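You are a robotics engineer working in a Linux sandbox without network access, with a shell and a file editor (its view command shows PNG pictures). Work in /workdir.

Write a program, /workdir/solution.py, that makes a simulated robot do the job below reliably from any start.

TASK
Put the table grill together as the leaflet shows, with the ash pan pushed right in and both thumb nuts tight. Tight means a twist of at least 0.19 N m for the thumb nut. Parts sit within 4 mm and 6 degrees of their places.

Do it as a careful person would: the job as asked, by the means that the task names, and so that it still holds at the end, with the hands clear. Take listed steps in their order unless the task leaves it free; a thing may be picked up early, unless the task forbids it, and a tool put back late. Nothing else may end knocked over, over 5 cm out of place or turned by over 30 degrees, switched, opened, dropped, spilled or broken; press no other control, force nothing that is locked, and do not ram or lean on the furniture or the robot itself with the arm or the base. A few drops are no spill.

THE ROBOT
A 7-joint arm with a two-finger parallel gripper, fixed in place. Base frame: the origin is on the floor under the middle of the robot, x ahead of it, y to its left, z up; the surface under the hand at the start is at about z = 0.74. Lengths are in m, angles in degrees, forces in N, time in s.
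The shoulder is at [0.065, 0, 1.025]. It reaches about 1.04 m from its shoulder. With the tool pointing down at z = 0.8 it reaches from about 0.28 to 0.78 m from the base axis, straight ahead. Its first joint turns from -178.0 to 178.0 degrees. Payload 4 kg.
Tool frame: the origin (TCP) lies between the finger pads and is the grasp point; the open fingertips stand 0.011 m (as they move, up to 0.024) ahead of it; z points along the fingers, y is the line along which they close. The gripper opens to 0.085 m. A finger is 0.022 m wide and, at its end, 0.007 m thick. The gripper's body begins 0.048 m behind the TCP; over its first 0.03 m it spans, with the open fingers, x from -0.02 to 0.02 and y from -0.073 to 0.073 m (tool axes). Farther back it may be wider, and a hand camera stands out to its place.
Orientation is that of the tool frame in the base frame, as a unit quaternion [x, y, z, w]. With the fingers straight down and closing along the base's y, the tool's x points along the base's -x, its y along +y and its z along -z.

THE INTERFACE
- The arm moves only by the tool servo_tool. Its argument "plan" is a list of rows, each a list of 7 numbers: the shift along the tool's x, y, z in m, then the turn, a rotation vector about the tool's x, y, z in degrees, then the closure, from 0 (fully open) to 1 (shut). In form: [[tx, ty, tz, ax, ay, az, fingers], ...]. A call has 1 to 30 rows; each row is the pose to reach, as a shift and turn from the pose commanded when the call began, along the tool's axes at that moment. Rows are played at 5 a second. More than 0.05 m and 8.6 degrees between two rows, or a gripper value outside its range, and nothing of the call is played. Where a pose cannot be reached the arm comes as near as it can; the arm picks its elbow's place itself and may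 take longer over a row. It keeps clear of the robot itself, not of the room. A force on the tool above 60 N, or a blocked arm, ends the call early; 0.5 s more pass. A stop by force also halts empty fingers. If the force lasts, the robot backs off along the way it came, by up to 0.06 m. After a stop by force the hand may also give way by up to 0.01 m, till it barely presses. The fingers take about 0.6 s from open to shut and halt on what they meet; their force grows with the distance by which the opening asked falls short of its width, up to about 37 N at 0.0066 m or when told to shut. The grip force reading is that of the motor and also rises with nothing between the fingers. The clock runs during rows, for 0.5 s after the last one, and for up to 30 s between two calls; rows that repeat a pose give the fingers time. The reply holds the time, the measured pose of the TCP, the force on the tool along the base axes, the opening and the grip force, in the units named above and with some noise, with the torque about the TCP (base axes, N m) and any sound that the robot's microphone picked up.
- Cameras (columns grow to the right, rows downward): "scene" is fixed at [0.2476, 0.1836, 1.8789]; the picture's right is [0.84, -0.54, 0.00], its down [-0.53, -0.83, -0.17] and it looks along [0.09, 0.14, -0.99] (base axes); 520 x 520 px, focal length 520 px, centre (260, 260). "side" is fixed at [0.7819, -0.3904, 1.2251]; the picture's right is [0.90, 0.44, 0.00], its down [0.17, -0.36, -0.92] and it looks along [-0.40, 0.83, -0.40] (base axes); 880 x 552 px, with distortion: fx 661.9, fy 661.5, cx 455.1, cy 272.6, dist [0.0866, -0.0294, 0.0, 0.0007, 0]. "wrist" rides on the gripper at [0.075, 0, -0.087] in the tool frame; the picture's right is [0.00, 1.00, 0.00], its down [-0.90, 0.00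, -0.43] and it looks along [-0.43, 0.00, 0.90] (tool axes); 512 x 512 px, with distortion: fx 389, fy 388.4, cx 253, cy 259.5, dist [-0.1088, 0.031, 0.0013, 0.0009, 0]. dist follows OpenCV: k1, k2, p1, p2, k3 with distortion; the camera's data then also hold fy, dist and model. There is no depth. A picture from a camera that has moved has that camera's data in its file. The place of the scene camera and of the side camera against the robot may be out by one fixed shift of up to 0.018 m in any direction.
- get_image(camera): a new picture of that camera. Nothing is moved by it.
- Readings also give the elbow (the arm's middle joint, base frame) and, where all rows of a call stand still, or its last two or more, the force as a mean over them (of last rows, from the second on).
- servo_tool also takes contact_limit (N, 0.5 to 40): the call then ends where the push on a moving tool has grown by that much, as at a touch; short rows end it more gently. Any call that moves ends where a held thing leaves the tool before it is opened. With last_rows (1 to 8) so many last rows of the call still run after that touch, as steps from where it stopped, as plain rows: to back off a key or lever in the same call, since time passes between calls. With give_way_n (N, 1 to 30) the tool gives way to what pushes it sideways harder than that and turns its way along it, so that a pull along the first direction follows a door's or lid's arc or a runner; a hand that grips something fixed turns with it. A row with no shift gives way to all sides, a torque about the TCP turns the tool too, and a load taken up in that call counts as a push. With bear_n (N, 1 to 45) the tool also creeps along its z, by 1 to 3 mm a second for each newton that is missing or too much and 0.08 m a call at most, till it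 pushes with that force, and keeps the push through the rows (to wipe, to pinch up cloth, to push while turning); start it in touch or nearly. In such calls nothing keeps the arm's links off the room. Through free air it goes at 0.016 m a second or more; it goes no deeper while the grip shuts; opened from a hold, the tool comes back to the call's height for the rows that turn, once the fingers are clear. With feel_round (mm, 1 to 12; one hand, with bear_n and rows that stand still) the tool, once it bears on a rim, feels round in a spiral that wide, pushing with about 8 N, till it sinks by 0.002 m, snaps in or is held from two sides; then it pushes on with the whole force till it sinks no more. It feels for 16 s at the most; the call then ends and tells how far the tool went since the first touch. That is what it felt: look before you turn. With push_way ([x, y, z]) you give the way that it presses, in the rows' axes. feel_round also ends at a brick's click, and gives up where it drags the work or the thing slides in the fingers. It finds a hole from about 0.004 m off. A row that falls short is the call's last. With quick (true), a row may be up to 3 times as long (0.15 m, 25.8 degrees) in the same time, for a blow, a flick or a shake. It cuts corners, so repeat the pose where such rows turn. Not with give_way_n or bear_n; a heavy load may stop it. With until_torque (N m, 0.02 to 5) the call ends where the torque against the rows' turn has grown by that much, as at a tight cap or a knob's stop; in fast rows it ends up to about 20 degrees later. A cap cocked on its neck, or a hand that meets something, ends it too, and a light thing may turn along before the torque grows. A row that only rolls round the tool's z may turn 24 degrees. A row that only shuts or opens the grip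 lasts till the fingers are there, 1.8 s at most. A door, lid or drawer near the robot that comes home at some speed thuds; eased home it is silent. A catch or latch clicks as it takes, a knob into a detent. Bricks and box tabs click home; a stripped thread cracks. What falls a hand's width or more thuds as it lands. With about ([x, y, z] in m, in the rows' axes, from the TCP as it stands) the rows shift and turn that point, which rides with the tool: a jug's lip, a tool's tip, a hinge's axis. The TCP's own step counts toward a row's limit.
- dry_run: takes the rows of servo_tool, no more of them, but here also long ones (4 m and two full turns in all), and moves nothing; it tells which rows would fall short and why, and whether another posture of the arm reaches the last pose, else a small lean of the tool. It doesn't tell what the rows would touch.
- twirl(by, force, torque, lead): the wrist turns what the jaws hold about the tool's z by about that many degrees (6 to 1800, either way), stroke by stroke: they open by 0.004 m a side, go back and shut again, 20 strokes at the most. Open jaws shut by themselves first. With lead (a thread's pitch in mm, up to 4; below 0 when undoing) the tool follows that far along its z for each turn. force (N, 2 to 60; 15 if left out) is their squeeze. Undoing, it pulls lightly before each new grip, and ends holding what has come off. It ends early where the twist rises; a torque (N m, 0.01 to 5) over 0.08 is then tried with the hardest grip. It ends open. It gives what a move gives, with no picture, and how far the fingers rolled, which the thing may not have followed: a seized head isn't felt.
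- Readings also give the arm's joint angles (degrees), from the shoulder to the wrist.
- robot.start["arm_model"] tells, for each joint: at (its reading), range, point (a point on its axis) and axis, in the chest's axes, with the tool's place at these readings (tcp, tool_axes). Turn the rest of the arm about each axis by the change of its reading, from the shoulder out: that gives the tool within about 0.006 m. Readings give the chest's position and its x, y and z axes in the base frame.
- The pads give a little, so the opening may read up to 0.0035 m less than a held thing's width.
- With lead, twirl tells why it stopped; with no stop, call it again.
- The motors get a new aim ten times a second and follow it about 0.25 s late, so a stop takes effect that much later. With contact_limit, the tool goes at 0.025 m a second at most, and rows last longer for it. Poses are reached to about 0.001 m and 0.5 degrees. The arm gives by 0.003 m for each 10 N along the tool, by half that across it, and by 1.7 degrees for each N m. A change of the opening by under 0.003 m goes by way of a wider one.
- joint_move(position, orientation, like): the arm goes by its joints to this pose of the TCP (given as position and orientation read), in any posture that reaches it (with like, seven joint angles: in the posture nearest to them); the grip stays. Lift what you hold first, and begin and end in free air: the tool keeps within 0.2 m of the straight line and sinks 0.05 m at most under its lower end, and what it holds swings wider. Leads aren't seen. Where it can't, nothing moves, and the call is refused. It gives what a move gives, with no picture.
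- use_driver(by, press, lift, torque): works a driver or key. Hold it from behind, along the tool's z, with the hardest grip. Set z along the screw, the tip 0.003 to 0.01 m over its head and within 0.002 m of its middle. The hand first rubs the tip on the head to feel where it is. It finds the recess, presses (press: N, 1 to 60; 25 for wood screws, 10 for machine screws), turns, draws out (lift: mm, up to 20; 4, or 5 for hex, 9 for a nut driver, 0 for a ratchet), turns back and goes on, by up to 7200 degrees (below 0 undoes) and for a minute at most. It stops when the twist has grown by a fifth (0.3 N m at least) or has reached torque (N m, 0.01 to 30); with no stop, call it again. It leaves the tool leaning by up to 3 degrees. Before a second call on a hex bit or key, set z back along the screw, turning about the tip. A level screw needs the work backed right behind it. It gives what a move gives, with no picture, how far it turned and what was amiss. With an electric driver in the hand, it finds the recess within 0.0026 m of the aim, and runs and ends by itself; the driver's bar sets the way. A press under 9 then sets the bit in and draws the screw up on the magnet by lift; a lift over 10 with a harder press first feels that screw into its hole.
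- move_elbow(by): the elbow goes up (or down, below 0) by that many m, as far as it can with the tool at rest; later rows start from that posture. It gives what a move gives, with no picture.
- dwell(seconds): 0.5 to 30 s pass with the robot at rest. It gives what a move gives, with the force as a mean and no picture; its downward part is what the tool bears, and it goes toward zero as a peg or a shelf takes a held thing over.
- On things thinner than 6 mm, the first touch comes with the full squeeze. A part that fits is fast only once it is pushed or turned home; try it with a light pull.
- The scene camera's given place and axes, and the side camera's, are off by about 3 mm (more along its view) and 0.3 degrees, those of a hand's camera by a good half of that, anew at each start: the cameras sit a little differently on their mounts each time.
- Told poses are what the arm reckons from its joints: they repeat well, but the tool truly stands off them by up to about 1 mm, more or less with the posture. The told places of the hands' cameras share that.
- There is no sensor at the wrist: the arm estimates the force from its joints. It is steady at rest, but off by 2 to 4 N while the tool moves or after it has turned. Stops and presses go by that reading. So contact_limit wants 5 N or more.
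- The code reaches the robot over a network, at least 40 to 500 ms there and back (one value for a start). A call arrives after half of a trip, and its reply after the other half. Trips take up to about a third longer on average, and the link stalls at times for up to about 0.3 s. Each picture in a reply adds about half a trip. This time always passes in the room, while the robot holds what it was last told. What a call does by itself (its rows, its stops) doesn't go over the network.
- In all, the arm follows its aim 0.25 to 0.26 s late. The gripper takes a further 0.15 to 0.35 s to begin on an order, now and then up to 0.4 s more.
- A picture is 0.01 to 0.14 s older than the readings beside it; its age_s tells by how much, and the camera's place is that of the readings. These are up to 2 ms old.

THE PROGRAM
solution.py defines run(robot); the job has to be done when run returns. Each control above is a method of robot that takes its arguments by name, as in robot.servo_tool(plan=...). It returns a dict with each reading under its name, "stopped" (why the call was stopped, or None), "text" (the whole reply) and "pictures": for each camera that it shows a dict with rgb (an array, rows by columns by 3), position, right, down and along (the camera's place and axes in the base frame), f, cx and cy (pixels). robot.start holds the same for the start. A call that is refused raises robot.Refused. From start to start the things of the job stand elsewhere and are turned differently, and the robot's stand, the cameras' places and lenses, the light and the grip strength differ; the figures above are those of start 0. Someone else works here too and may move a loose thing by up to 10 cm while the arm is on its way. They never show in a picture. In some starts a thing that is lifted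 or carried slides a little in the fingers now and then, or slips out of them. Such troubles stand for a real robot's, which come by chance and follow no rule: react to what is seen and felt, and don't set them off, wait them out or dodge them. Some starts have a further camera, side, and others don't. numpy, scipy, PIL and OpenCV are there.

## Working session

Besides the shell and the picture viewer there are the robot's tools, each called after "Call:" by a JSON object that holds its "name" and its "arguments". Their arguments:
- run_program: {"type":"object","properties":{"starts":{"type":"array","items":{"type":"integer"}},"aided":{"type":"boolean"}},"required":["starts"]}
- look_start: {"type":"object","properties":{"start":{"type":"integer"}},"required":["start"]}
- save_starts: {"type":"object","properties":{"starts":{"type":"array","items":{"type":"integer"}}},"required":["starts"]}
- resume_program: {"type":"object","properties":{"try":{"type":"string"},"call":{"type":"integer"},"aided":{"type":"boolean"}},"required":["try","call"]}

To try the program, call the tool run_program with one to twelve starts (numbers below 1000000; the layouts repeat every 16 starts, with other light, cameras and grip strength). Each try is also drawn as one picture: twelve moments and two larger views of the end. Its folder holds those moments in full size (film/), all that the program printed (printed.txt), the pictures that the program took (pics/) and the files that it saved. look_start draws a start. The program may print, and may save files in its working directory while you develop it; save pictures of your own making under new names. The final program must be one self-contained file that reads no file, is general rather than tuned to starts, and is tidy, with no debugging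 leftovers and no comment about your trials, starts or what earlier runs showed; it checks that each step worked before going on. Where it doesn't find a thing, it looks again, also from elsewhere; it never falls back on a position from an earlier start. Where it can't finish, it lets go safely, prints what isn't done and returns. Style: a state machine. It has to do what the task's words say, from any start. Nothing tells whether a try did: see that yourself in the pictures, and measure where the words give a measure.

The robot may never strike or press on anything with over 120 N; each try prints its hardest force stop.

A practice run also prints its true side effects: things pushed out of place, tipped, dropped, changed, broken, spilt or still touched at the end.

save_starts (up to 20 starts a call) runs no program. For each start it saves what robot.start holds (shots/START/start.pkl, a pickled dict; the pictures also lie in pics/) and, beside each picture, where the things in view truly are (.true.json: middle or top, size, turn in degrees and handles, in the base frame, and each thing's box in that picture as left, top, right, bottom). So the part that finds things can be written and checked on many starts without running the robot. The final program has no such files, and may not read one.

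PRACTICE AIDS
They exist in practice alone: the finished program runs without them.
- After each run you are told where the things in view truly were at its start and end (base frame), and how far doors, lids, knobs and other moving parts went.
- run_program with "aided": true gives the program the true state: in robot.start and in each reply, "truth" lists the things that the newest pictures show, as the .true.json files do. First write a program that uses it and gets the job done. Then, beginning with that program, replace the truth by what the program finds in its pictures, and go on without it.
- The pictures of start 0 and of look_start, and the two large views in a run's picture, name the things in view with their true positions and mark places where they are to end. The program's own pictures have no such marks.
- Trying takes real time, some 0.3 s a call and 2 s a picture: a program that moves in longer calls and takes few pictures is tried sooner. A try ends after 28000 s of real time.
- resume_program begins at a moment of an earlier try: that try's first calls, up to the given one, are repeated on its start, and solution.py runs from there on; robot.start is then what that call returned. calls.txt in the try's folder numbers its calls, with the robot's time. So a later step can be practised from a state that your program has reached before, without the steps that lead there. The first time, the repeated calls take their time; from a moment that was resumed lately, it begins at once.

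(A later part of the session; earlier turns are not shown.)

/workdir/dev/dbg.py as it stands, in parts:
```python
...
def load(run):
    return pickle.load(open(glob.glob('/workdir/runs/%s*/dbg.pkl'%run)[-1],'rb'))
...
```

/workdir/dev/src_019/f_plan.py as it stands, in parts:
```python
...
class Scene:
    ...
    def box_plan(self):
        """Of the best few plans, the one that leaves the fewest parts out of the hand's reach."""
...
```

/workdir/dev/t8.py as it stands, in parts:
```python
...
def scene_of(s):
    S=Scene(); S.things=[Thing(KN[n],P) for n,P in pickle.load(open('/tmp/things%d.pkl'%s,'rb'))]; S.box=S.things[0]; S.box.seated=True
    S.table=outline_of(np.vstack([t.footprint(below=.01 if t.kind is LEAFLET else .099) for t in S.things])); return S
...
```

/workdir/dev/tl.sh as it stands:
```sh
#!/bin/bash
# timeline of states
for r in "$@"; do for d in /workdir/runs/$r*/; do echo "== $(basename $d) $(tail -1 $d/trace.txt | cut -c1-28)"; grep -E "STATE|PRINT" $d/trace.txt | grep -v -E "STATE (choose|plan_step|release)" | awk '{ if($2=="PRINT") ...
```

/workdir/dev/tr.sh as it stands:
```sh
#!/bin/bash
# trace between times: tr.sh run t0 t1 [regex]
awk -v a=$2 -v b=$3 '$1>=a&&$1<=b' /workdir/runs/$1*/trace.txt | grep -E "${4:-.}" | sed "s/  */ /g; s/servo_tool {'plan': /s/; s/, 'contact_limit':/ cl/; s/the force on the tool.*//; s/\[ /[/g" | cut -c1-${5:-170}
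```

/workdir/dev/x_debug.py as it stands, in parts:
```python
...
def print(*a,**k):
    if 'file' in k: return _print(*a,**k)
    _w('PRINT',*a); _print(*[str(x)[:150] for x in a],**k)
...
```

Call:
{"name": "run_program", "arguments": {"starts": [64,65,66,67,68,69,70,135,72,73,74,75]}}

```text
start 64: the program ran to its end; ended at 1142 s after 298 calls; force stops 0; side effects: none; picture: runs/019_start64/film.png
truly, at the start (base frame, m): grill fire box middle [0.439, 0.482, 0.801], turned -57.0 degrees; ash pan middle [0.621, 0.26, 0.754], turned 125.0 degrees; coal grate middle [0.156, 0.596, 0.753], turned -46.0 degrees; cooking grid middle [0.21, 0.745, 0.754], turned -36.0 degrees; wind shield middle [0.738, 0.431, 0.787], turned 121.0 degrees; fire brick middle [0.015, 0.653, 0.763], turned 148.0 degrees; grill handle middle [0.085, 0.501, 0.752], turned 117.0 degrees; fire brick middle [0.42, 0.148, 0.763], turned -72.0 degrees; grill handle middle [0.526, 0.104, 0.752], turned -79.0 degrees; thumb nut middle [0.318, 0.319, 0.748], turned -144.0 degrees; thumb nut middle [0.442, 0.25, 0.748], turned -138.0 degrees
truly, at the end (base frame, m): grill fire box middle [0.439, 0.482, 0.801], turned -57.0 degrees; ash pan middle [0.42, 0.469, 0.776], turned -57.0 degrees; coal grate middle [0.435, 0.48, 0.803], turned -57.0 degrees; cooking grid middle [0.436, 0.48, 0.85], turned -57.0 degrees; wind shield middle [0.474, 0.505, 0.862], turned -57.0 degrees; fire brick middle [0.387, 0.552, 0.813], turned 123.0 degrees; grill handle middle [0.356, 0.6, 0.857], turned 124.0 degrees; fire brick middle [0.483, 0.407, 0.813], turned -56.0 degrees; grill handle middle [0.515, 0.358, 0.857], turned -56.0 degrees; thumb nut middle [0.507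, 0.369, 0.857], turned -110.0 degrees; thumb nut middle [0.363, 0.59, 0.857], turned -37.0 degrees; table grill leaflet middle [0.439, 0.834, 0.873], turned -39.0 degrees
The grill is put together.

start 65: the program did not end by itself; ended at 51 s after 24 calls; force stops 0; side effects: none; picture: runs/019_start65/film.png
truly, at the start (base frame, m): grill fire box middle [0.487, 0.541, 0.801], turned 131.0 degrees; ash pan middle [0.656, 0.265, 0.754], turned -41.0 degrees; coal grate middle [0.381, 0.335, 0.753], turned -170.0 degrees; cooking grid middle [0.242, 0.782, 0.754], turned -50.0 degrees; wind shield middle [0.777, 0.157, 0.787], turned 69.0 degrees; fire brick middle [0.139, 0.65, 0.763], turned -48.0 degrees; grill handle middle [0.071, 0.713, 0.752], turned 175.0 degrees; fire brick middle [0.59, 0.099, 0.763], turned 96.0 degrees; grill handle middle [0.482, 0.183, 0.752], turned -53.0 degrees; thumb nut middle [0.182, 0.505, 0.748], turned -163.0 degrees; thumb nut middle [0.5, 0.282, 0.748], turned 160.0 degrees
truly, at the end (base frame, m): grill fire box middle [0.487, 0.541, 0.801], turned 131.0 degrees; ash pan middle [0.656, 0.265, 0.754], turned -41.0 degrees; coal grate middle [0.381, 0.335, 0.753], turned -170.0 degrees; cooking grid middle [0.242, 0.782, 0.754], turned -50.0 degrees; wind shield middle [0.777, 0.157, 0.787], turned 69.0 degrees; fire brick middle [0.139, 0.65, 0.763], turned -48.0 degrees; grill handle middle [0.071, 0.713, 0.752], turned 175.0 degrees; fire brick middle [0.59, 0.099, 0.763], turned 96.0 degrees; grill handle middle [0.482, 0.183, 0.752], turned -53.0 degrees; thumb nut middle [0.182, 0.505, 0.748], turned -163.0 degrees; thumb nut middle [0.5, 0.282, 0.748], turned 160.0 degrees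; table grill leaflet middle [0.489, 0.852, 0.873], turned -42.0 degrees

start 66: the program ran to its end; ended at 1156 s after 337 calls; force stops 0; side effects: none; picture: runs/019_start66/film.png
truly, at the start (base frame, m): grill fire box middle [0.407, 0.536, 0.801], turned 132.0 degrees; ash pan middle [0.539, 0.303, 0.754], turned 45.0 degrees; coal grate middle [0.128, 0.643, 0.753], turned -45.0 degrees; cooking grid middle [0.159, 0.828, 0.754], turned 124.0 degrees; wind shield middle [0.717, 0.073, 0.787], turned 126.0 degrees; fire brick middle [-0.026, 0.788, 0.763], turned -149.0 degrees; grill handle middle [0.083, 0.516, 0.752], turned 118.0 degrees; fire brick middle [0.455, 0.116, 0.763], turned 177.0 degrees; grill handle middle [0.34, 0.373, 0.752], turned 73.0 degrees; thumb nut middle [0.275, 0.514, 0.748], turned 126.0 degrees; thumb nut middle [0.423, 0.261, 0.748], turned -80.0 degrees
truly, at the end (base frame, m): grill fire box middle [0.382, 0.425, 0.801], turned 33.0 degrees; ash pan middle [0.395, 0.406, 0.776], turned 33.0 degrees; coal grate middle [0.386, 0.421, 0.803], turned 33.0 degrees; cooking grid middle [0.385, 0.422, 0.85], turned -147.0 degrees; wind shield middle [0.359, 0.46, 0.862], turned 33.0 degrees; fire brick middle [0.311, 0.374, 0.813], turned -146.0 degrees; grill handle middle [0.505, 0.502, 0.857], turned 34.0 degrees; fire brick middle [0.458, 0.468, 0.813], turned -147.0 degrees; grill handle middle [0.263, 0.341, 0.857], turned -147.0 degrees; thumb nut middle [0.274, 0.348, 0.857], turned 164.0 degrees; thumb nut middle [0.495, 0.494, 0.857], turned -10.0 degrees
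The grill is put together.

start 67: the program ran to its end; ended at 996 s after 294 calls; force stops 0; side effects: none; picture: runs/019_start67/film.png
truly, at the start (base frame, m): grill fire box middle [0.393, 0.388, 0.801], turned -46.0 degrees; ash pan middle [0.597, 0.153, 0.754], turned -11.0 degrees; coal grate middle [0.107, 0.591, 0.753], turned -35.0 degrees; cooking grid middle [0.193, 0.741, 0.754], turned 142.0 degrees; wind shield middle [0.754, 0.389, 0.787], turned 137.0 degrees; fire brick middle [-0.04, 0.649, 0.763], turned 112.0 degrees; grill handle middle [0.023, 0.48, 0.752], turned 22.0 degrees; fire brick middle [0.468, 0.093, 0.763], turned -148.0 degrees; grill handle middle [0.252, 0.286, 0.752], turned 35.0 degrees; thumb nut middle [0.144, 0.424, 0.748], turned 147.0 degrees; thumb nut middle [0.339, 0.251, 0.748], turned 105.0 degrees
truly, at the end (base frame, m): grill fire box middle [0.451, 0.419, 0.801], turned -16.0 degrees; ash pan middle [0.444, 0.397, 0.776], turned -16.0 degrees; coal grate middle [0.45, 0.415, 0.803], turned -16.0 degrees; cooking grid middle [0.451, 0.415, 0.85], turned 165.0 degrees; wind shield middle [0.461, 0.46, 0.862], turned -16.0 degrees; fire brick middle [0.366, 0.439, 0.813], turned 164.0 degrees; grill handle middle [0.589, 0.375, 0.857], turned -16.0 degrees; fire brick middle [0.533, 0.39, 0.813], turned -16.0 degrees; grill handle middle [0.31, 0.455, 0.857], turned 164.0 degrees; thumb nut middle [0.576, 0.379, 0.857], turned 125.0 degrees; thumb nut middle [0.322, 0.451, 0.857], turned -175.0 degrees; table grill leaflet middle [0.427, 0.78, 0.873], turned -45.0 degrees
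The grill is put together.

start 68: the program ran to its end; ended at 1142 s after 320 calls; force stops 0; side effects: none; picture: runs/019_start68/film.png
truly, at the start (base frame, m): grill fire box middle [0.69, 0.093, 0.801], turned 101.0 degrees; ash pan middle [0.572, -0.204, 0.754], turned -77.0 degrees; coal grate middle [0.479, 0.517, 0.753], turned 33.0 degrees; cooking grid middle [0.715, 0.433, 0.754], turned -106.0 degrees; wind shield middle [0.884, -0.125, 0.787], turned 95.0 degrees; fire brick middle [0.436, 0.239, 0.763], turned 68.0 degrees; grill handle middle [0.417, 0.334, 0.752], turned -155.0 degrees; fire brick middle [0.619, -0.403, 0.763], turned 93.0 degrees; grill handle middle [0.423, -0.294, 0.752], turned -101.0 degrees; thumb nut middle [0.445, 0.101, 0.748], turned -3.0 degrees; thumb nut middle [0.471, -0.034, 0.748], turned 71.0 degrees
truly, at the end (base frame, m): grill fire box middle [0.636, 0.038, 0.801], turned -49.0 degrees; ash pan middle [0.619, 0.024, 0.776], turned -49.0 degrees; coal grate middle [0.633, 0.036, 0.803], turned -49.0 degrees; cooking grid middle [0.632, 0.035, 0.85], turned -48.0 degrees; wind shield middle [0.668, 0.066, 0.862], turned -49.0 degrees; fire brick middle [0.69, -0.03, 0.813], turned 131.0 degrees; grill handle middle [0.729, -0.073, 0.857], turned -48.0 degrees; fire brick middle [0.576, 0.102, 0.813], turned 131.0 degrees; grill handle middle [0.536, 0.144, 0.857], turned 132.0 degrees; thumb nut middle [0.545, 0.135, 0.857], turned -50.0 degrees; thumb nut middle [0.72, -0.064, 0.857], turned 87.0 degrees; table grill leaflet middle [0.915, 0.275, 0.873], turned -89.0 degrees
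fetch: the fingers did not close on the part
The grill is put together.

start 69: the program ran to its end; ended at 407 s after 109 calls; force stops 0; side effects: none; picture: runs/019_start69/film.png
truly, at the start (base frame, m): grill fire box middle [0.551, 0.154, 0.801], turned 176.0 degrees; ash pan middle [0.586, -0.176, 0.754], turned -14.0 degrees; coal grate middle [0.551, 0.424, 0.753], turned -86.0 degrees; cooking grid middle [0.683, 0.411, 0.754], turned -90.0 degrees; wind shield middle [0.739, -0.101, 0.787], turned 105.0 degrees; fire brick middle [0.453, 0.619, 0.763], turned 10.0 degrees; grill handle middle [0.422, 0.463, 0.752], turned 135.0 degrees; fire brick middle [0.376, 0.007, 0.763], turned -7.0 degrees; grill handle middle [0.425, -0.179, 0.752], turned -73.0 degrees; thumb nut middle [0.595, 0.275, 0.748], turned 71.0 degrees; thumb nut middle [0.565, 0.015, 0.748], turned -179.0 degrees
truly, at the end (base frame, m): grill fire box middle [0.551, 0.154, 0.801], turned 176.0 degrees; ash pan middle [0.552, 0.177, 0.776], turned 176.0 degrees; coal grate middle [0.551, 0.424, 0.753], turned -86.0 degrees; cooking grid middle [0.683, 0.411, 0.754], turned -90.0 degrees; wind shield middle [0.739, -0.101, 0.787], turned 105.0 degrees; fire brick middle [0.453, 0.619, 0.763], turned 10.0 degrees; grill handle middle [0.422, 0.463, 0.752], turned 135.0 degrees; fire brick middle [0.376, 0.007, 0.763], turned -7.0 degrees; grill handle middle [0.425, -0.179, 0.752], turned -73.0 degrees; thumb nut middle [0.595, 0.275, 0.748], turned 71.0 degrees; thumb nut middle [0.565, 0.015, 0.748], turned -179.0 degrees
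line_up: the arm was stopped: stopped in row 7: the held thing left the tool; the commanded pose is now the measured one
plan_step: the fire brick is out of reach
plan_step: the fire brick is out of reach
plan_step: the fire brick is out of reach
plan_step: the fire brick is out of reach
plan_step: the fire brick is out of reach
plan_step: the fire brick is out of reach
plan_step: the fire brick is out of reach
Not done: fire brick, fire brick, coal grate, handle, handle, thumb nut, thumb nut, wind shield, cooking grid

start 70: the program ran to its end; ended at 1017 s after 279 calls; force stops 0; side effects: none; picture: runs/019_start70/film.png
truly, at the start (base frame, m): grill fire box middle [0.553, 0.115, 0.801], turned -77.0 degrees; ash pan middle [0.572, -0.167, 0.754], turned -96.0 degrees; coal grate middle [0.49, 0.399, 0.753], turned -96.0 degrees; cooking grid middle [0.63, 0.512, 0.754], turned 90.0 degrees; wind shield middle [0.775, -0.038, 0.787], turned 70.0 degrees; fire brick middle [0.485, 0.556, 0.763], turned -70.0 degrees; grill handle middle [0.369, 0.496, 0.752], turned -101.0 degrees; fire brick middle [0.394, -0.229, 0.763], turned -54.0 degrees; grill handle middle [0.372, 0.055, 0.752], turned 47.0 degrees; thumb nut middle [0.394, 0.148, 0.748], turned -96.0 degrees; thumb nut middle [0.349, -0.063, 0.748], turned 82.0 degrees
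truly, at the end (base frame, m): grill fire box middle [0.584, 0.113, 0.801], turned -117.0 degrees; ash pan middle [0.563, 0.123, 0.776], turned -118.0 degrees; coal grate middle [0.58, 0.116, 0.803], turned -117.0 degrees; cooking grid middle [0.58, 0.115, 0.85], turned 63.0 degrees; wind shield middle [0.621, 0.094, 0.862], turned -117.0 degrees; fire brick middle [0.622, 0.191, 0.813], turned -118.0 degrees; grill handle middle [0.514, -0.014, 0.857], turned -117.0 degrees; fire brick middle [0.539, 0.039, 0.813], turned -118.0 degrees; grill handle middle [0.647, 0.244, 0.857], turned 63.0 degrees; thumb nut middle [0.519, -0.002, 0.857], turned -70.0 degrees; thumb nut middle [0.641, 0.232, 0.857], turned 150.0 degrees
The grill is put together.

start 135: the program ran to its end; ended at 1033 s after 300 calls; force stops 0; side effects: none; picture: runs/019_start135/film.png
truly, at the start (base frame, m): grill fire box middle [0.446, 0.437, 0.801], turned 47.0 degrees; ash pan middle [0.627, 0.288, 0.754], turned 40.0 degrees; coal grate middle [0.156, 0.619, 0.753], turned -64.0 degrees; cooking grid middle [0.253, 0.784, 0.754], turned -30.0 degrees; wind shield middle [0.788, 0.409, 0.787], turned -51.0 degrees; fire brick middle [0.02, 0.703, 0.763], turned -174.0 degrees; grill handle middle [0.252, 0.432, 0.752], turned 46.0 degrees; fire brick middle [0.754, 0.18, 0.763], turned -160.0 degrees; grill handle middle [0.566, 0.148, 0.752], turned -36.0 degrees; thumb nut middle [0.377, 0.518, 0.748], turned -112.0 degrees; thumb nut middle [0.445, 0.284, 0.748], turned -81.0 degrees
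truly, at the end (base frame, m): grill fire box middle [0.388, 0.377, 0.801], turned 28.0 degrees; ash pan middle [0.399, 0.358, 0.776], turned 28.0 degrees; coal grate middle [0.391, 0.373, 0.803], turned 27.0 degrees; cooking grid middle [0.389, 0.373, 0.85], turned 28.0 degrees; wind shield middle [0.369, 0.414, 0.862], turned 28.0 degrees; fire brick middle [0.467, 0.414, 0.813], turned -153.0 degrees; grill handle middle [0.262, 0.306, 0.857], turned -152.0 degrees; fire brick middle [0.314, 0.332, 0.813], turned 27.0 degrees; grill handle middle [0.518, 0.441, 0.857], turned 28.0 degrees; thumb nut middle [0.507, 0.434, 0.857], turned -102.0 degrees; thumb nut middle [0.273, 0.312, 0.857], turned -110.0 degrees
fetch: the fingers did not close on the part
The grill is put together.

start 72: the program ran to its end; ended at 1109 s after 313 calls; force stops 0; side effects: none; picture: runs/019_start72/film.png
truly, at the start (base frame, m): grill fire box middle [0.493, 0.441, 0.801], turned 132.0 degrees; ash pan middle [0.479, 0.194, 0.754], turned -49.0 degrees; coal grate middle [0.118, 0.461, 0.753], turned 107.0 degrees; cooking grid middle [0.273, 0.649, 0.754], turned -58.0 degrees; wind shield middle [0.728, 0.175, 0.787], turned -4.0 degrees; fire brick middle [0.118, 0.639, 0.763], turned -140.0 degrees; grill handle middle [0.384, 0.307, 0.752], turned 21.0 degrees; fire brick middle [0.517, 0.0, 0.763], turned -46.0 degrees; grill handle middle [0.431, 0.037, 0.752], turned 139.0 degrees; thumb nut middle [0.218, 0.342, 0.748], turned -3.0 degrees; thumb nut middle [0.276, 0.285, 0.748], turned 36.0 degrees
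truly, at the end (base frame, m): grill fire box middle [0.429, 0.419, 0.801], turned -10.0 degrees; ash pan middle [0.425, 0.397, 0.776], turned -10.0 degrees; coal grate middle [0.429, 0.415, 0.803], turned 170.0 degrees; cooking grid middle [0.43, 0.414, 0.85], turned -10.0 degrees; wind shield middle [0.438, 0.461, 0.862], turned -10.0 degrees; fire brick middle [0.343, 0.431, 0.813], turned 170.0 degrees; grill handle middle [0.286, 0.44, 0.857], turned 170.0 degrees; fire brick middle [0.514, 0.401, 0.813], turned -10.0 degrees; grill handle middle [0.572, 0.388, 0.857], turned -10.0 degrees; thumb nut middle [0.559, 0.391, 0.857], turned 50.0 degrees; thumb nut middle [0.299, 0.438, 0.857], turned 64.0 degrees; table grill leaflet middle [0.529, 0.703, 0.873], turned -45.0 degrees
The grill is put together.

start 73: the program ran to its end; ended at 1148 s after 389 calls; force stops 0; side effects: none; picture: runs/019_start73/film.png
truly, at the start (base frame, m): grill fire box middle [0.488, 0.428, 0.801], turned -40.0 degrees; ash pan middle [0.688, 0.132, 0.754], turned 140.0 degrees; coal grate middle [0.023, 0.594, 0.753], turned -57.0 degrees; cooking grid middle [0.258, 0.639, 0.754], turned 162.0 degrees; wind shield middle [0.727, 0.247, 0.787], turned -45.0 degrees; fire brick middle [0.252, 0.342, 0.763], turned 134.0 degrees; grill handle middle [0.403, 0.295, 0.752], turned -51.0 degrees; fire brick middle [0.741, 0.384, 0.763], turned -89.0 degrees; grill handle middle [0.538, 0.096, 0.752], turned 142.0 degrees; thumb nut middle [0.23, 0.475, 0.748], turned 164.0 degrees; thumb nut middle [0.506, 0.208, 0.748], turned -101.0 degrees
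truly, at the end (base frame, m): grill fire box middle [0.486, 0.364, 0.801], turned -19.0 degrees; ash pan middle [0.479, 0.342, 0.776], turned -19.0 degrees; coal grate middle [0.486, 0.36, 0.803], turned -19.0 degrees; cooking grid middle [0.486, 0.36, 0.85], turned 161.0 degrees; wind shield middle [0.499, 0.403, 0.862], turned -19.0 degrees; fire brick middle [0.567, 0.333, 0.813], turned 161.0 degrees; grill handle middle [0.623, 0.313, 0.857], turned -18.0 degrees; fire brick middle [0.403, 0.386, 0.813], turned -18.0 degrees; grill handle middle [0.262, 0.517, 0.752], turned -87.0 degrees; thumb nut middle [0.36, 0.402, 0.857], turned 26.0 degrees; thumb nut middle [0.61, 0.317, 0.857], turned -52.0 degrees
line_up: the arm was stopped: stopped in row 10: the held thing left the tool; the commanded pose is now the measured one
fetch: the thumb nut is not in the fingers
The grill is put together.

start 74: the program ran to its end; ended at 694 s after 314 calls; force stops 0; side effects: none; picture: runs/019_start74/film.png
truly, at the start (base frame, m): grill fire box middle [0.586, 0.41, 0.801], turned 35.0 degrees; ash pan middle [0.63, 0.133, 0.754], turned -36.0 degrees; coal grate middle [0.234, 0.521, 0.753], turned -66.0 degrees; cooking grid middle [0.366, 0.629, 0.754], turned -30.0 degrees; wind shield middle [0.845, 0.298, 0.787], turned -123.0 degrees; fire brick middle [0.36, 0.408, 0.763], turned 138.0 degrees; grill handle middle [0.074, 0.635, 0.752], turned 66.0 degrees; fire brick middle [0.743, -0.025, 0.763], turned 141.0 degrees; grill handle middle [0.385, 0.266, 0.752], turned 45.0 degrees; thumb nut middle [0.299, 0.332, 0.748], turned -127.0 degrees; thumb nut middle [0.428, 0.146, 0.748], turned 70.0 degrees
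truly, at the end (base frame, m): grill fire box middle [0.527, 0.382, 0.801], turned -29.0 degrees; ash pan middle [0.516, 0.362, 0.776], turned -29.0 degrees; coal grate middle [0.525, 0.378, 0.803], turned -29.0 degrees; cooking grid middle [0.366, 0.629, 0.754], turned -30.0 degrees; wind shield middle [0.845, 0.298, 0.787], turned -123.0 degrees; fire brick middle [0.6, 0.335, 0.813], turned 151.0 degrees; grill handle middle [0.074, 0.635, 0.752], turned 66.0 degrees; fire brick middle [0.45, 0.42, 0.813], turned 151.0 degrees; grill handle middle [0.312, 0.321, 0.752], turned -79.0 degrees; thumb nut middle [0.299, 0.333, 0.748], turned -128.0 degrees; thumb nut middle [0.428, 0.146, 0.748], turned 70.0 degrees
line_up: the arm was stopped: stopped in row 10: the held thing left the tool; the commanded pose is now the measured one
seek: the handle is not in sight
seek: the handle is not in sight
seek: the handle is not in sight
seek: the handle is not in sight
seek: the handle is not in sight
seek: the handle is not in sight
Not done: handle, handle, thumb nut, thumb nut, wind shield, cooking grid

start 75: the program did not end by itself; ended at 60 s after 26 calls; force stops 0; side effects: none; picture: runs/019_start75/film.png
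truly, at the start (base frame, m): grill fire box middle [0.406, 0.499, 0.801], turned 123.0 degrees; ash pan middle [0.545, 0.246, 0.754], turned -53.0 degrees; coal grate middle [0.12, 0.643, 0.753], turned -45.0 degrees; cooking grid middle [0.129, 0.821, 0.754], turned 134.0 degrees; wind shield middle [0.753, 0.431, 0.787], turned -41.0 degrees; fire brick middle [0.005, 0.582, 0.763], turned 175.0 degrees; grill handle middle [0.113, 0.392, 0.752], turned -23.0 degrees; fire brick middle [0.717, 0.154, 0.763], turned -154.0 degrees; grill handle middle [0.351, 0.279, 0.752], turned 160.0 degrees; thumb nut middle [0.184, 0.444, 0.748], turned -52.0 degrees; thumb nut middle [0.277, 0.43, 0.748], turned -73.0 degrees
truly, at the end (base frame, m): grill fire box middle [0.406, 0.499, 0.801], turned 123.0 degrees; ash pan middle [0.545, 0.246, 0.754], turned -53.0 degrees; coal grate middle [0.12, 0.643, 0.753], turned -45.0 degrees; cooking grid middle [0.129, 0.821, 0.754], turned 134.0 degrees; wind shield middle [0.753, 0.431, 0.787], turned -41.0 degrees; fire brick middle [0.005, 0.582, 0.763], turned 175.0 degrees; grill handle middle [0.113, 0.392, 0.752], turned -23.0 degrees; fire brick middle [0.717, 0.154, 0.763], turned -154.0 degrees; grill handle middle [0.351, 0.279, 0.752], turned 160.0 degrees; thumb nut middle [0.184, 0.444, 0.748], turned -52.0 degrees; thumb nut middle [0.277, 0.43, 0.748], turned -73.0 degrees; table grill leaflet middle [0.448, 0.776, 0.873], turned -44.0 degrees
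```

```bash
cd /workdir/runs; for s in 65 75; do ls -la 019_start$s; cat 019_start$s/printed.txt; tail -5 019_start$s/trace.txt | cut -c1-200; tail -3 019_start$s/calls.txt | cut -c1-200; done; free -m; cd ../dev; for s in 64 66 67 68 69 70 135 72 73 74; do tail -1 ../runs/019_start$s/trace.txt | cut -c1-40; done
```

```text
total 1004
drwxr-xr-x  4 agent agent   4096 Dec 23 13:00 .
drwxr-xr-x 72 agent agent   4096 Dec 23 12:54 ..
-rw-r--r--  1 agent agent    478 Jan  1  1970 calls.txt
drwxr-xr-x  2 agent agent   4096 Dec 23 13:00 film
-rw-r--r--  1 agent agent 894616 Jan  1  1970 film.png
drwxr-xr-x  2 agent agent   4096 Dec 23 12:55 pics
-rw-r--r--  1 agent agent      0 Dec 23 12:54 printed.txt
-rw-r--r--  1 agent agent 102247 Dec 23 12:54 solution.py
-rw-r--r--  1 agent agent   6203 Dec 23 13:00 trace.txt
  51.0   match 31 shield v [5, 4, 3] q0.68 n973 merit 1.03 d [-0.91  0.58  0.   -0.    0.    2.09] at [777.6  156.9  740.    68.55]
  51.0   match 32 shield v [5, 4, 3] q0.37 n900 merit 0.66 d [ 0.35  1.3   0.    0.   -0.   -0.6 ] at [ 747.59  168.71  740.   -111.37]
  51.0   match 33 grid v [2, 1, 10] q0.54 n1664 merit 0.81 d [-1.78  1.    0.    0.    0.    0.97] at [242.86 783.49 740.   130.35]
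  51.0 STATE choose  place None grip 
  51.0 STATE arrange  place None grip 
22 46.9 s get_image
23 51.0 s servo_tool
24 51.2 s get_image
total 1028
drwxr-xr-x  4 agent agent   4096 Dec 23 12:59 .
drwxr-xr-x 72 agent agent   4096 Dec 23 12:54 ..
-rw-r--r--  1 agent agent    521 Jan  1  1970 calls.txt
drwxr-xr-x  2 agent agent   4096 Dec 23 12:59 film
-rw-r--r--  1 agent agent 918576 Jan  1  1970 film.png
drwxr-xr-x  2 agent agent   4096 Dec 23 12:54 pics
-rw-r--r--  1 agent agent      0 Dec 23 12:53 printed.txt
-rw-r--r--  1 agent agent 102247 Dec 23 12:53 solution.py
-rw-r--r--  1 agent agent   6688 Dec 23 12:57 trace.txt
  59.6   match 32 shield v [2, 7, 3] q0.49 n889 merit 0.75 d [-0.39  1.63  0.   -0.   -0.   -1.76] at [751.91 431.42 740.   -40.53]
  59.6   match 33 shield v [5, 6, 4] q0.22 n672 merit 0.42 d [ 4.22  4.89 -0.   -0.   -0.    0.91] at [ 231.91  867.48  740.   -132.01]
  59.6   match 34 grid v [5, 6, 4] q0.55 n1536 merit 0.77 d [-0.79  0.12  0.   -0.   -0.   -0.56] at [127.68 821.26 740.   134.44]
  59.6 STATE choose  place None grip 
  59.6 STATE arrange  place None grip 
24 55.1 s get_image
25 59.6 s servo_tool
26 60.0 s get_image
               total        used        free      shared  buff/cache   available
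Mem:            3984         359        3341          13         511        3625
Swap:              0           0           0
1142.3 END real 1672 cpu 89 err [ 1.64  
1156.4 END real 1723 cpu 119 err [ 1.55 
 996.2 END real 1509 cpu 89 err [ 0.32 -
1142.3 END real 1692 cpu 106 err [-1.3  
 407.4 END real 840 cpu 178 err [-1.37 -
1016.5 END real 1533 cpu 89 err [-0.72  
1033.0 END real 1538 cpu 102 err [ 0.5  
1108.6 END real 1606 cpu 107 err [ 0.23 
1148.2 END real 1616 cpu 124 err [-1.21 
 693.9 END real 1114 cpu 124 err [-1.48 
```

```bash
cd /workdir/dev; ./tl.sh 019_start69 019_start73 019_start74 019_start68 019_start135 | cut -c1-1200
```

```text
== 019_start69  407.4 END real 840 cpu 178 
[None] 0:survey 18:calibrate 49:take_stock 87:arrange [pan] 87:fetch 124:line_up 
  !!128.8  line_up: the arm was stopped: stopped in row 7: the held thing left the tool; the commanded pose is now the measured one
128:recover 132:seek 142:arrange 142:fetch 166:line_up 183:slide_in 185:back_out 187:line_up 192:slide_in 212:inspect 
  !!214.2  plan_step: the fire brick is out of reach
[brick] 214:recover 246:seek 
  !!253.0  plan_step: the fire brick is out of reach
253:recover 276:seek 
  !!280.5  plan_step: the fire brick is out of reach
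280:recover 306:seek 
  !!309.9  plan_step: the fire brick is out of reach
309:recover 334:seek 
  !!337.6  plan_step: the fire brick is out of reach
337:recover 356:seek 
  !!360.3  plan_step: the fire brick is out of reach
360:recover 380:seek 
  !!383.6  plan_step: the fire brick is out of reach
383:give_up 
  !!383.6  Not done: fire brick, fire brick, coal grate, handle, handle, thumb nut, thumb nut, wind shield, cooking grid

== 019_start73 1148.2 END real 1616 cpu 124
[None] 0:survey 24:calibrate 53:take_stock 53:arrange [handle] 53:fetch 103:set_aside 117:arrange 117:slide_box [box] 149:arrange [pan] 149:fetch 171:set_aside 190:arrange 190:fetch 209:line_up 219:slide_in 237:inspect [brick] 239:fetch 256:line_up 264:lower_in 272:inspect 274:fetch 291:set_aside 306:fetch 320:line_up 332:lower_in 340:inspect [grate] 342:fetch 358:line_up 370:lower_in 382:inspect [handle] 384:fetch 399:line_up 411:lower_in 418:inspect 419:fetch 440:line_up 449:lower_in 456:inspect [nut] 458:fetch 473:line_up 480:start_nut 484:tighten 683:inspect 685:fetch 702:line_up 
  !!705.2  line_up: the arm was stopped: stopped in row 10: the held thing left the tool; the commanded pose is now the measured one
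705:recover 708:seek 713:fetch 
  !!734.8  fetch: the thumb nut is not in the fingers
734:recover 738:seek 744:fetch 751:plan_righting 751:fetch 772:set_aside 786:plan_righting 786:fetch 806:set_aside 823:fetch 841:line_up 847:seek_box 854:line_up 863:start_nut 866:tighten 1057:inspect [shield] 1059:fetch 1081:line_up 1090:lower_in 1098:inspect [grid] 1100:fetch 1122:line_up 1135:lower_in 1143:inspect 1145:finish 
  !!1148.2  The grill is put together.

== 019_start74  693.9 END real 1114 cpu 124
[None] 0:survey 23:calibrate 54:take_stock 54:arrange [handle] 54:fetch 105:set_aside 121:arrange 121:slide_box [box] 165:arrange [handle] 165:fetch 188:set_aside 209:arrange [pan] 209:fetch 228:line_up 238:slide_in 256:inspect [brick] 258:fetch 280:line_up 288:lower_in 297:inspect 303:fetch 320:line_up 331:lower_in 340:inspect [grate] 342:fetch 360:line_up 370:lower_in 383:inspect [handle] 384:fetch 403:line_up 
  !!407.2  line_up: the arm was stopped: stopped in row 10: the held thing left the tool; the commanded pose is now the measured one
407:recover 410:seek 
  !!453.4  seek: the handle is not in sight
453:recover 458:seek 
  !!499.1  seek: the handle is not in sight
499:recover 505:seek 
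  !!544.8  seek: the handle is not in sight
544:recover 551:seek 
  !!594.2  seek: the handle is not in sight
594:recover 600:seek 
  !!640.9  seek: the handle is not in sight
640:recover 646:seek 
  !!686.2  seek: the handle is not in sight
686:give_up 
  !!686.2  Not done: handle, handle, thumb nut, thumb nut, wind shield, cooking grid

== 019_start68 1142.3 END real 1692 cpu 106
[None] 0:survey 23:calibrate 53:take_stock 53:arrange 53:slide_box [box] 144:arrange [pan] 144:fetch 167:line_up 181:slide_in 201:inspect [brick] 203:fetch 223:line_up 235:lower_in 245:inspect 247:fetch 275:line_up 294:lower_in 305:inspect [grate] 307:fetch 331:line_up 346:lower_in 359:inspect [handle] 362:fetch 381:line_up 393:lower_in 401:inspect 403:fetch 421:line_up 436:lower_in 444:inspect [nut] 446:fetch 466:line_up 476:start_nut 479:back_out 482:line_up 486:start_nut 490:tighten 696:inspect 698:fetch 715:line_up 725:start_nut 729:tighten 942:inspect [shield] 945:fetch 975:set_aside 996:fetch 1012:line_up 1031:lower_in 1041:inspect [grid] 1043:fetch 
  !!1070.9  fetch: the fingers did not close on the part
1070:recover 1074:seek 1085:fetch 1113:line_up 1126:lower_in 1136:inspect 1138:finish 
  !!1142.3  The grill is put together.

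== 019_start135 1033.0 END real 1538 cpu 102
[None] 0:survey 18:calibrate 47:take_stock 47:arrange 47:slide_box [box] 113:arrange [pan] 113:fetch 132:line_up 141:slide_in 159:inspect [brick] 160:fetch 178:line_up 189:lower_in 197:inspect 199:fetch 218:line_up 230:lower_in 238:inspect [grate] 244:fetch 
  !!260.3  fetch: the fingers did not close on the part
260:recover 263:seek 270:fetch 289:line_up 298:lower_in 310:inspect [handle] 312:fetch 329:line_up 336:lower_in 343:inspect 345:fetch 363:line_up 374:lower_in 381:inspect [nut] 382:fetch 397:line_up 403:start_nut 407:tighten 607:inspect 608:fetch 624:line_up 631:start_nut 634:tighten 895:inspect [shield] 896:fetch 917:set_aside 934:fetch 954:line_up 974:lower_in 982:inspect [grid] 984:fetch 1007:line_up 1021:lower_in 1028:inspect 1030:finish 
  !!1033.0  The grill is put together.
```

```bash
cd /workdir/dev; dmesg 2>/dev/null | tail -5; cat /sys/fs/cgroup/memory.events /sys/fs/cgroup/memory.max /sys/fs/cgroup/memory.peak 2>/dev/null; cat > t20.py <<'EOF'
from t9 import *
import tracemalloc,resource
for s in map(int,sys.argv[1:]):
    S=scene_of(s); S.table=pickle.load(open('/tmp/table%d.pkl'%s,'rb'))
    tracemalloc.start(); t=time.process_time(); p=S.box_plan(); print(s,'peak MB',tracemalloc.get_traced_memory()[1]>>20,'cpu %.1f'%(time.process_time()-t),'rss',resource.getrusage(0).ru_maxrss>>10); tracemalloc.stop()
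EOF
python3 t20.py 17 27 16 20 21; cat ../runs/019_start65/calls.txt | tail -3; grep -E "merit (0\.[7-9]|1\.)" ../runs/019_start65/trace.txt | cut -c1-170
```

```text
17 peak MB 51 cpu 2.4 rss 141
27 peak MB 130 cpu 2.2 rss 218
16 peak MB 138 cpu 1.4 rss 228
20 peak MB 126 cpu 1.6 rss 228
21 peak MB 142 cpu 1.0 rss 232
22 46.9 s get_image
23 51.0 s servo_tool
24 51.2 s get_image
  21.3   match 0 box v [3, 2, 1] q0.59 n2484 merit 0.97 d [-2.19 -1.85 -0.   -0.   -0.    0.87] at [493.32 541.   740.   130.77]
  51.0   match 19 pan v [4, 3, 2] q0.55 n1129 merit 1.09 d [2.6  1.04 0.   0.   0.   0.39] at [657.14 264.56 740.   -40.92]
  51.0   match 21 grate v [3, 2, 8] q0.62 n1501 merit 1.09 d [-1.03 -1.85  0.    0.   -0.   -2.12] at [381.88 335.47 740.     9.88]
  51.0   match 22 handle v [4, 5, 3] q0.62 n522 merit 1.06 d [ 1.98 -1.96 -0.   -0.    0.   -1.29] at [482.2  182.72 740.   -52.72]
  51.0   match 23 handle v [1, 0, 2] q0.65 n325 merit 1.05 d [-1.47 -0.07  0.    0.   -0.   -4.76] at [ 71.97 713.57 740.   175.24]
  51.0   match 25 nut v [2, 9, 1] q0.80 n352 merit 0.99 d [ 0.52 -0.33 -0.   -0.   -0.   -2.24] at [183.02 505.17 740.    -2.24]
  51.0   match 26 nut v [8, 4, 3] q0.81 n349 merit 0.98 d [ 1.89 -3.15  0.    0.   -0.    2.31] at [500.39 282.35 740.     2.31]
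  51.0   match 28 brick v [5, 4, 3] q0.71 n470 merit 1.10 d [-2.77  0.08  0.   -0.    0.   -3.35] at [590.86  98.75 740.    95.65]
  51.0   match 29 brick v [1, 2, 0] q0.58 n483 merit 0.91 d [-0.54 -1.45  0.    0.   -0.   -3.27] at [139.91 650.14 740.   131.73]
  51.0   match 31 shield v [5, 4, 3] q0.68 n973 merit 1.03 d [-0.91  0.58  0.   -0.    0.    2.09] at [777.6  156.9  740.    68.55]
  51.0   match 33 grid v [2, 1, 10] q0.54 n1664 merit 0.81 d [-1.78  1.    0.    0.    0.    0.97] at [242.86 783.49 740.   130.35]
```

View /workdir/runs/019_start73/film.png

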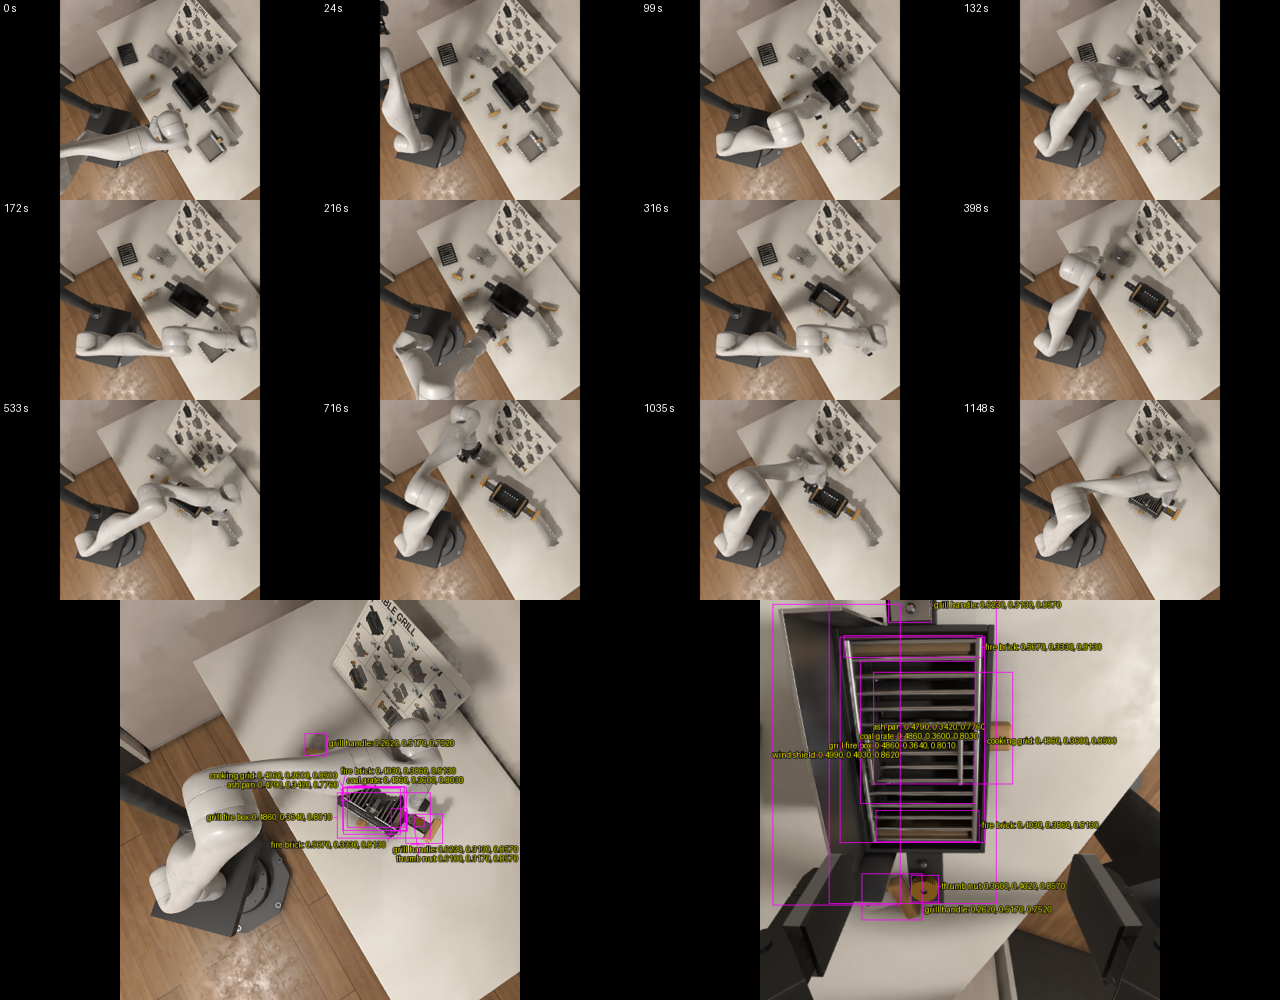

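```bash
cd /workdir/dev; ./tr.sh 019_start73 440 460 "STATE|view|match" 190 | head -30; echo; ./tr.sh 019_start73 683 870 "STATE|view|match.* (box|handle)|PRINT|stopped|left" 190
```

```text
 440.2 view 47 
 440.2 match 199 handle v [47] q0.61 n153 d [-0.58 -0.5 -0.22 -0.03 -0.04 0.04] at [537.91 98.8 777.01 142.4 ]
 440.2 match 200 handle v [47] q0.72 n153 d [-0.64 -0.56 -0.24 -0.21 0.12 0.07] at [537.9 98.82 777.12 142.37]
 440.2 STATE line_up handle place 1 grip (0, 70)
 446.3 view 48 
 446.3 match 201 handle v [48] q0.71 n154 d [-0.04 -0.47 -0.21 -0.07 0.08 -0.06] at [349.37 416.12 871.73 158.79]
 446.3 match 202 handle v [48] q0.76 n154 d [0.12 -0.48 -0.39 -0.15 -0.08 -0.08] at [349.48 416.07 871.82 158.81]
 446.3 match 203 box v [48] q0.71 n156 d [0.27 0.73 0.31 -0. -0. 0.16] at [484.8 364.4 740.31 -20.74]
 449.9 STATE lower_in handle place 1 grip (0, 70)
 453.1 view 49 
 453.1 match 204 handle v [49] q0.68 n150 d [0.19 -0.55 0.07 -0.01 0.05 -0.09] at [349.8 416.05 846.58 159.37]
 453.1 match 205 handle v [49] q0.61 n155 d [-0.13 -0.4 0.36 0.02 2.13 -0.01] at [349.85 415.84 847.44 159.28]
 453.1 STATE release handle place 1 grip (0, 70)
 456.8 STATE inspect handle place 1 grip (0, 70)
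 458.1 view 50 
 458.1 match 206 box v [50] q0.73 n215 d [0.35 -0.14 0.03 -0. -0. 0.02] at [485.07 364.14 740.03 -20.72]
 458.1 match 207 handle v [50] q0.49 n149 d [1.47 0.08 -0.78 0.14 0.01 -0.29] at [348.05 415.88 844.25 158.99]
 458.1 match 208 handle v [50] q0.60 n158 d [0.2 -0.19 0.01 0.22 2.13 -0.4 ] at [349.19 415.74 847.61 158.88]
 458.1 match 209 handle v [50] q0.74 n161 d [-0.54 -0.5 0.26 0.39 1.29 0.03] at [349.56 415.93 850.37 159.31]
 458.1 match 210 handle v [50] q0.39 n160 d [-1.39 -0.55 -0.41 -0.01 0.68 -0.25] at [350.95 415.46 854.62 159.03]
 458.1 match 211 handle v [50] q0.56 n160 d [0.41 -0.55 1.03 0.23 0.53 0.05] at [348.75 416.3 851.97 159.34]
 458.1 match 212 handle v [50] q0.30 n147 d [-1.88 -0.16 -0.07 0.1 -0.47 -0.4 ] at [351.63 414.79 850.68 158.87]
 458.1 match 213 handle v [50] q0.45 n182 d [-1.37 -1.77 1.09 0.66 -0.2 0.32] at [351.1 415.93 852.38 159.63]
 458.1 match 214 handle v [50] q0.43 n182 d [-2.27 0.58 1.21 -0.57 -0.03 -0.23] at [351.63 414.78 852.29 159.05]
 458.1 STATE choose handle place 1 grip (0, 70)
 458.1 STATE plan_step handle place 1 grip (0, 70)
 458.1 STATE fetch thumb nut place 0 grip (0, 70)

 683.4 STATE inspect thumb nut place 0 grip (0, 26)
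 685.1 view 54 
 685.1 match 223 box v [54] q0.69 n348 d [0.52 0.2 -0.1 0. 0. -0.11] at [484.86 363.68 739.9 -20.91]
 685.1 STATE choose thumb nut place 0 grip (0, 26)
 685.1 STATE plan_step thumb nut place 0 grip (0, 26)
 685.1 STATE fetch thumb nut place 1 grip (0, 26)
 691.5 view 55 
 702.1 view 56 
 702.1 STATE line_up thumb nut place 1 grip (0, 26)
 705.2 #252 s24} p [242.8 469.6 937.5] F [-1.1 0.6 -0.1] T-0.10 w0.0 g20 q [-16 84 65 -10] | stopped in row 10: the held thing left the tool; the command heard: thud
 705.2 PRINT line_up: the arm was stopped: stopped in row 10: the held thing left the tool; the commanded pose is now the measured one
 705.2 STATE recover thumb nut place 1 grip (0, 26)
 708.5 STATE seek thumb nut place 1 grip (0, 26)
 713.8 view 57 
 713.8 STATE choose thumb nut place 1 grip (0, 26)
 713.8 STATE plan_step thumb nut place 1 grip (0, 26)
 713.8 STATE fetch thumb nut place 1 grip (0, 26)
 721.8 view 58 
 734.8 view 59 
 734.8 PRINT fetch: the thumb nut is not in the fingers
 734.8 STATE recover thumb nut place 1 grip (0, 26)
 738.2 STATE seek thumb nut place 1 grip (0, 26)
 744.4 view 60 
 744.4 STATE choose thumb nut place 1 grip (0, 26)
 744.4 STATE plan_step thumb nut place 1 grip (0, 26)
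 744.4 STATE fetch thumb nut place None grip (0, 26)
 751.8 view 61 
 751.8 STATE choose thumb nut place None grip (-12, 26)
 751.8 STATE plan_righting thumb nut place None grip (-12, 26)
 751.8 STATE fetch thumb nut place None grip (-12, 26)
 759.9 view 62 
 772.1 view 63 
 772.1 STATE set_aside thumb nut place None grip (-45, 26)
 779.9 view 64 
 786.8 STATE choose thumb nut place None grip (-45, 26)
 786.8 STATE plan_righting thumb nut place None grip (-45, 26)
 786.8 STATE fetch thumb nut place None grip (-45, 26)
 796.3 view 65 
 806.0 view 66 
 806.0 STATE set_aside thumb nut place None grip (-45, 26)
 816.2 view 67 
 823.0 STATE choose thumb nut place None grip (-45, 26)
 823.0 STATE plan_step thumb nut place None grip (-45, 26)
 823.0 STATE fetch thumb nut place 1 grip (-45, 26)
 831.6 view 68 
 841.9 view 69 
 841.9 STATE line_up thumb nut place 1 grip (0, 26)
 847.6 view 70 
 847.6 match 302 box v [70] q0.20 n221 d [-0.68 -0.81 -0.06 0. -0. 0.14] at [483.94 363.17 739.94 -20.77]
 847.6 STATE seek_box thumb nut place 1 grip (0, 26)
 854.1 view 71 
 854.1 match 303 box v [71] q0.59 n776 merit 1.01 d [1.42 -1.2 -0. -0. -0. 0.06] at [483.82 360.09 740. -18.5 ]
 854.1 STATE line_up thumb nut place 1 grip (0, 26)
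 859.8 view 72 
 859.8 match 306 box v [72] q0.55 n267 d [0.48 0.72 0.2 0. 0. 0.08] at [484.51 360.62 740.2 -18.42]
 863.4 STATE start_nut thumb nut place 1 grip (0, 26)
 866.4 #331 s14 cl 5.0} p [358.6 402.6 889. ] F [0.7 0. -0.2] T-0.02 w25.7 g28 q [-17 88 57 39] | stopped in row 12: 
 866.4 STATE tighten thumb nut place 1 grip (0, 26)
```

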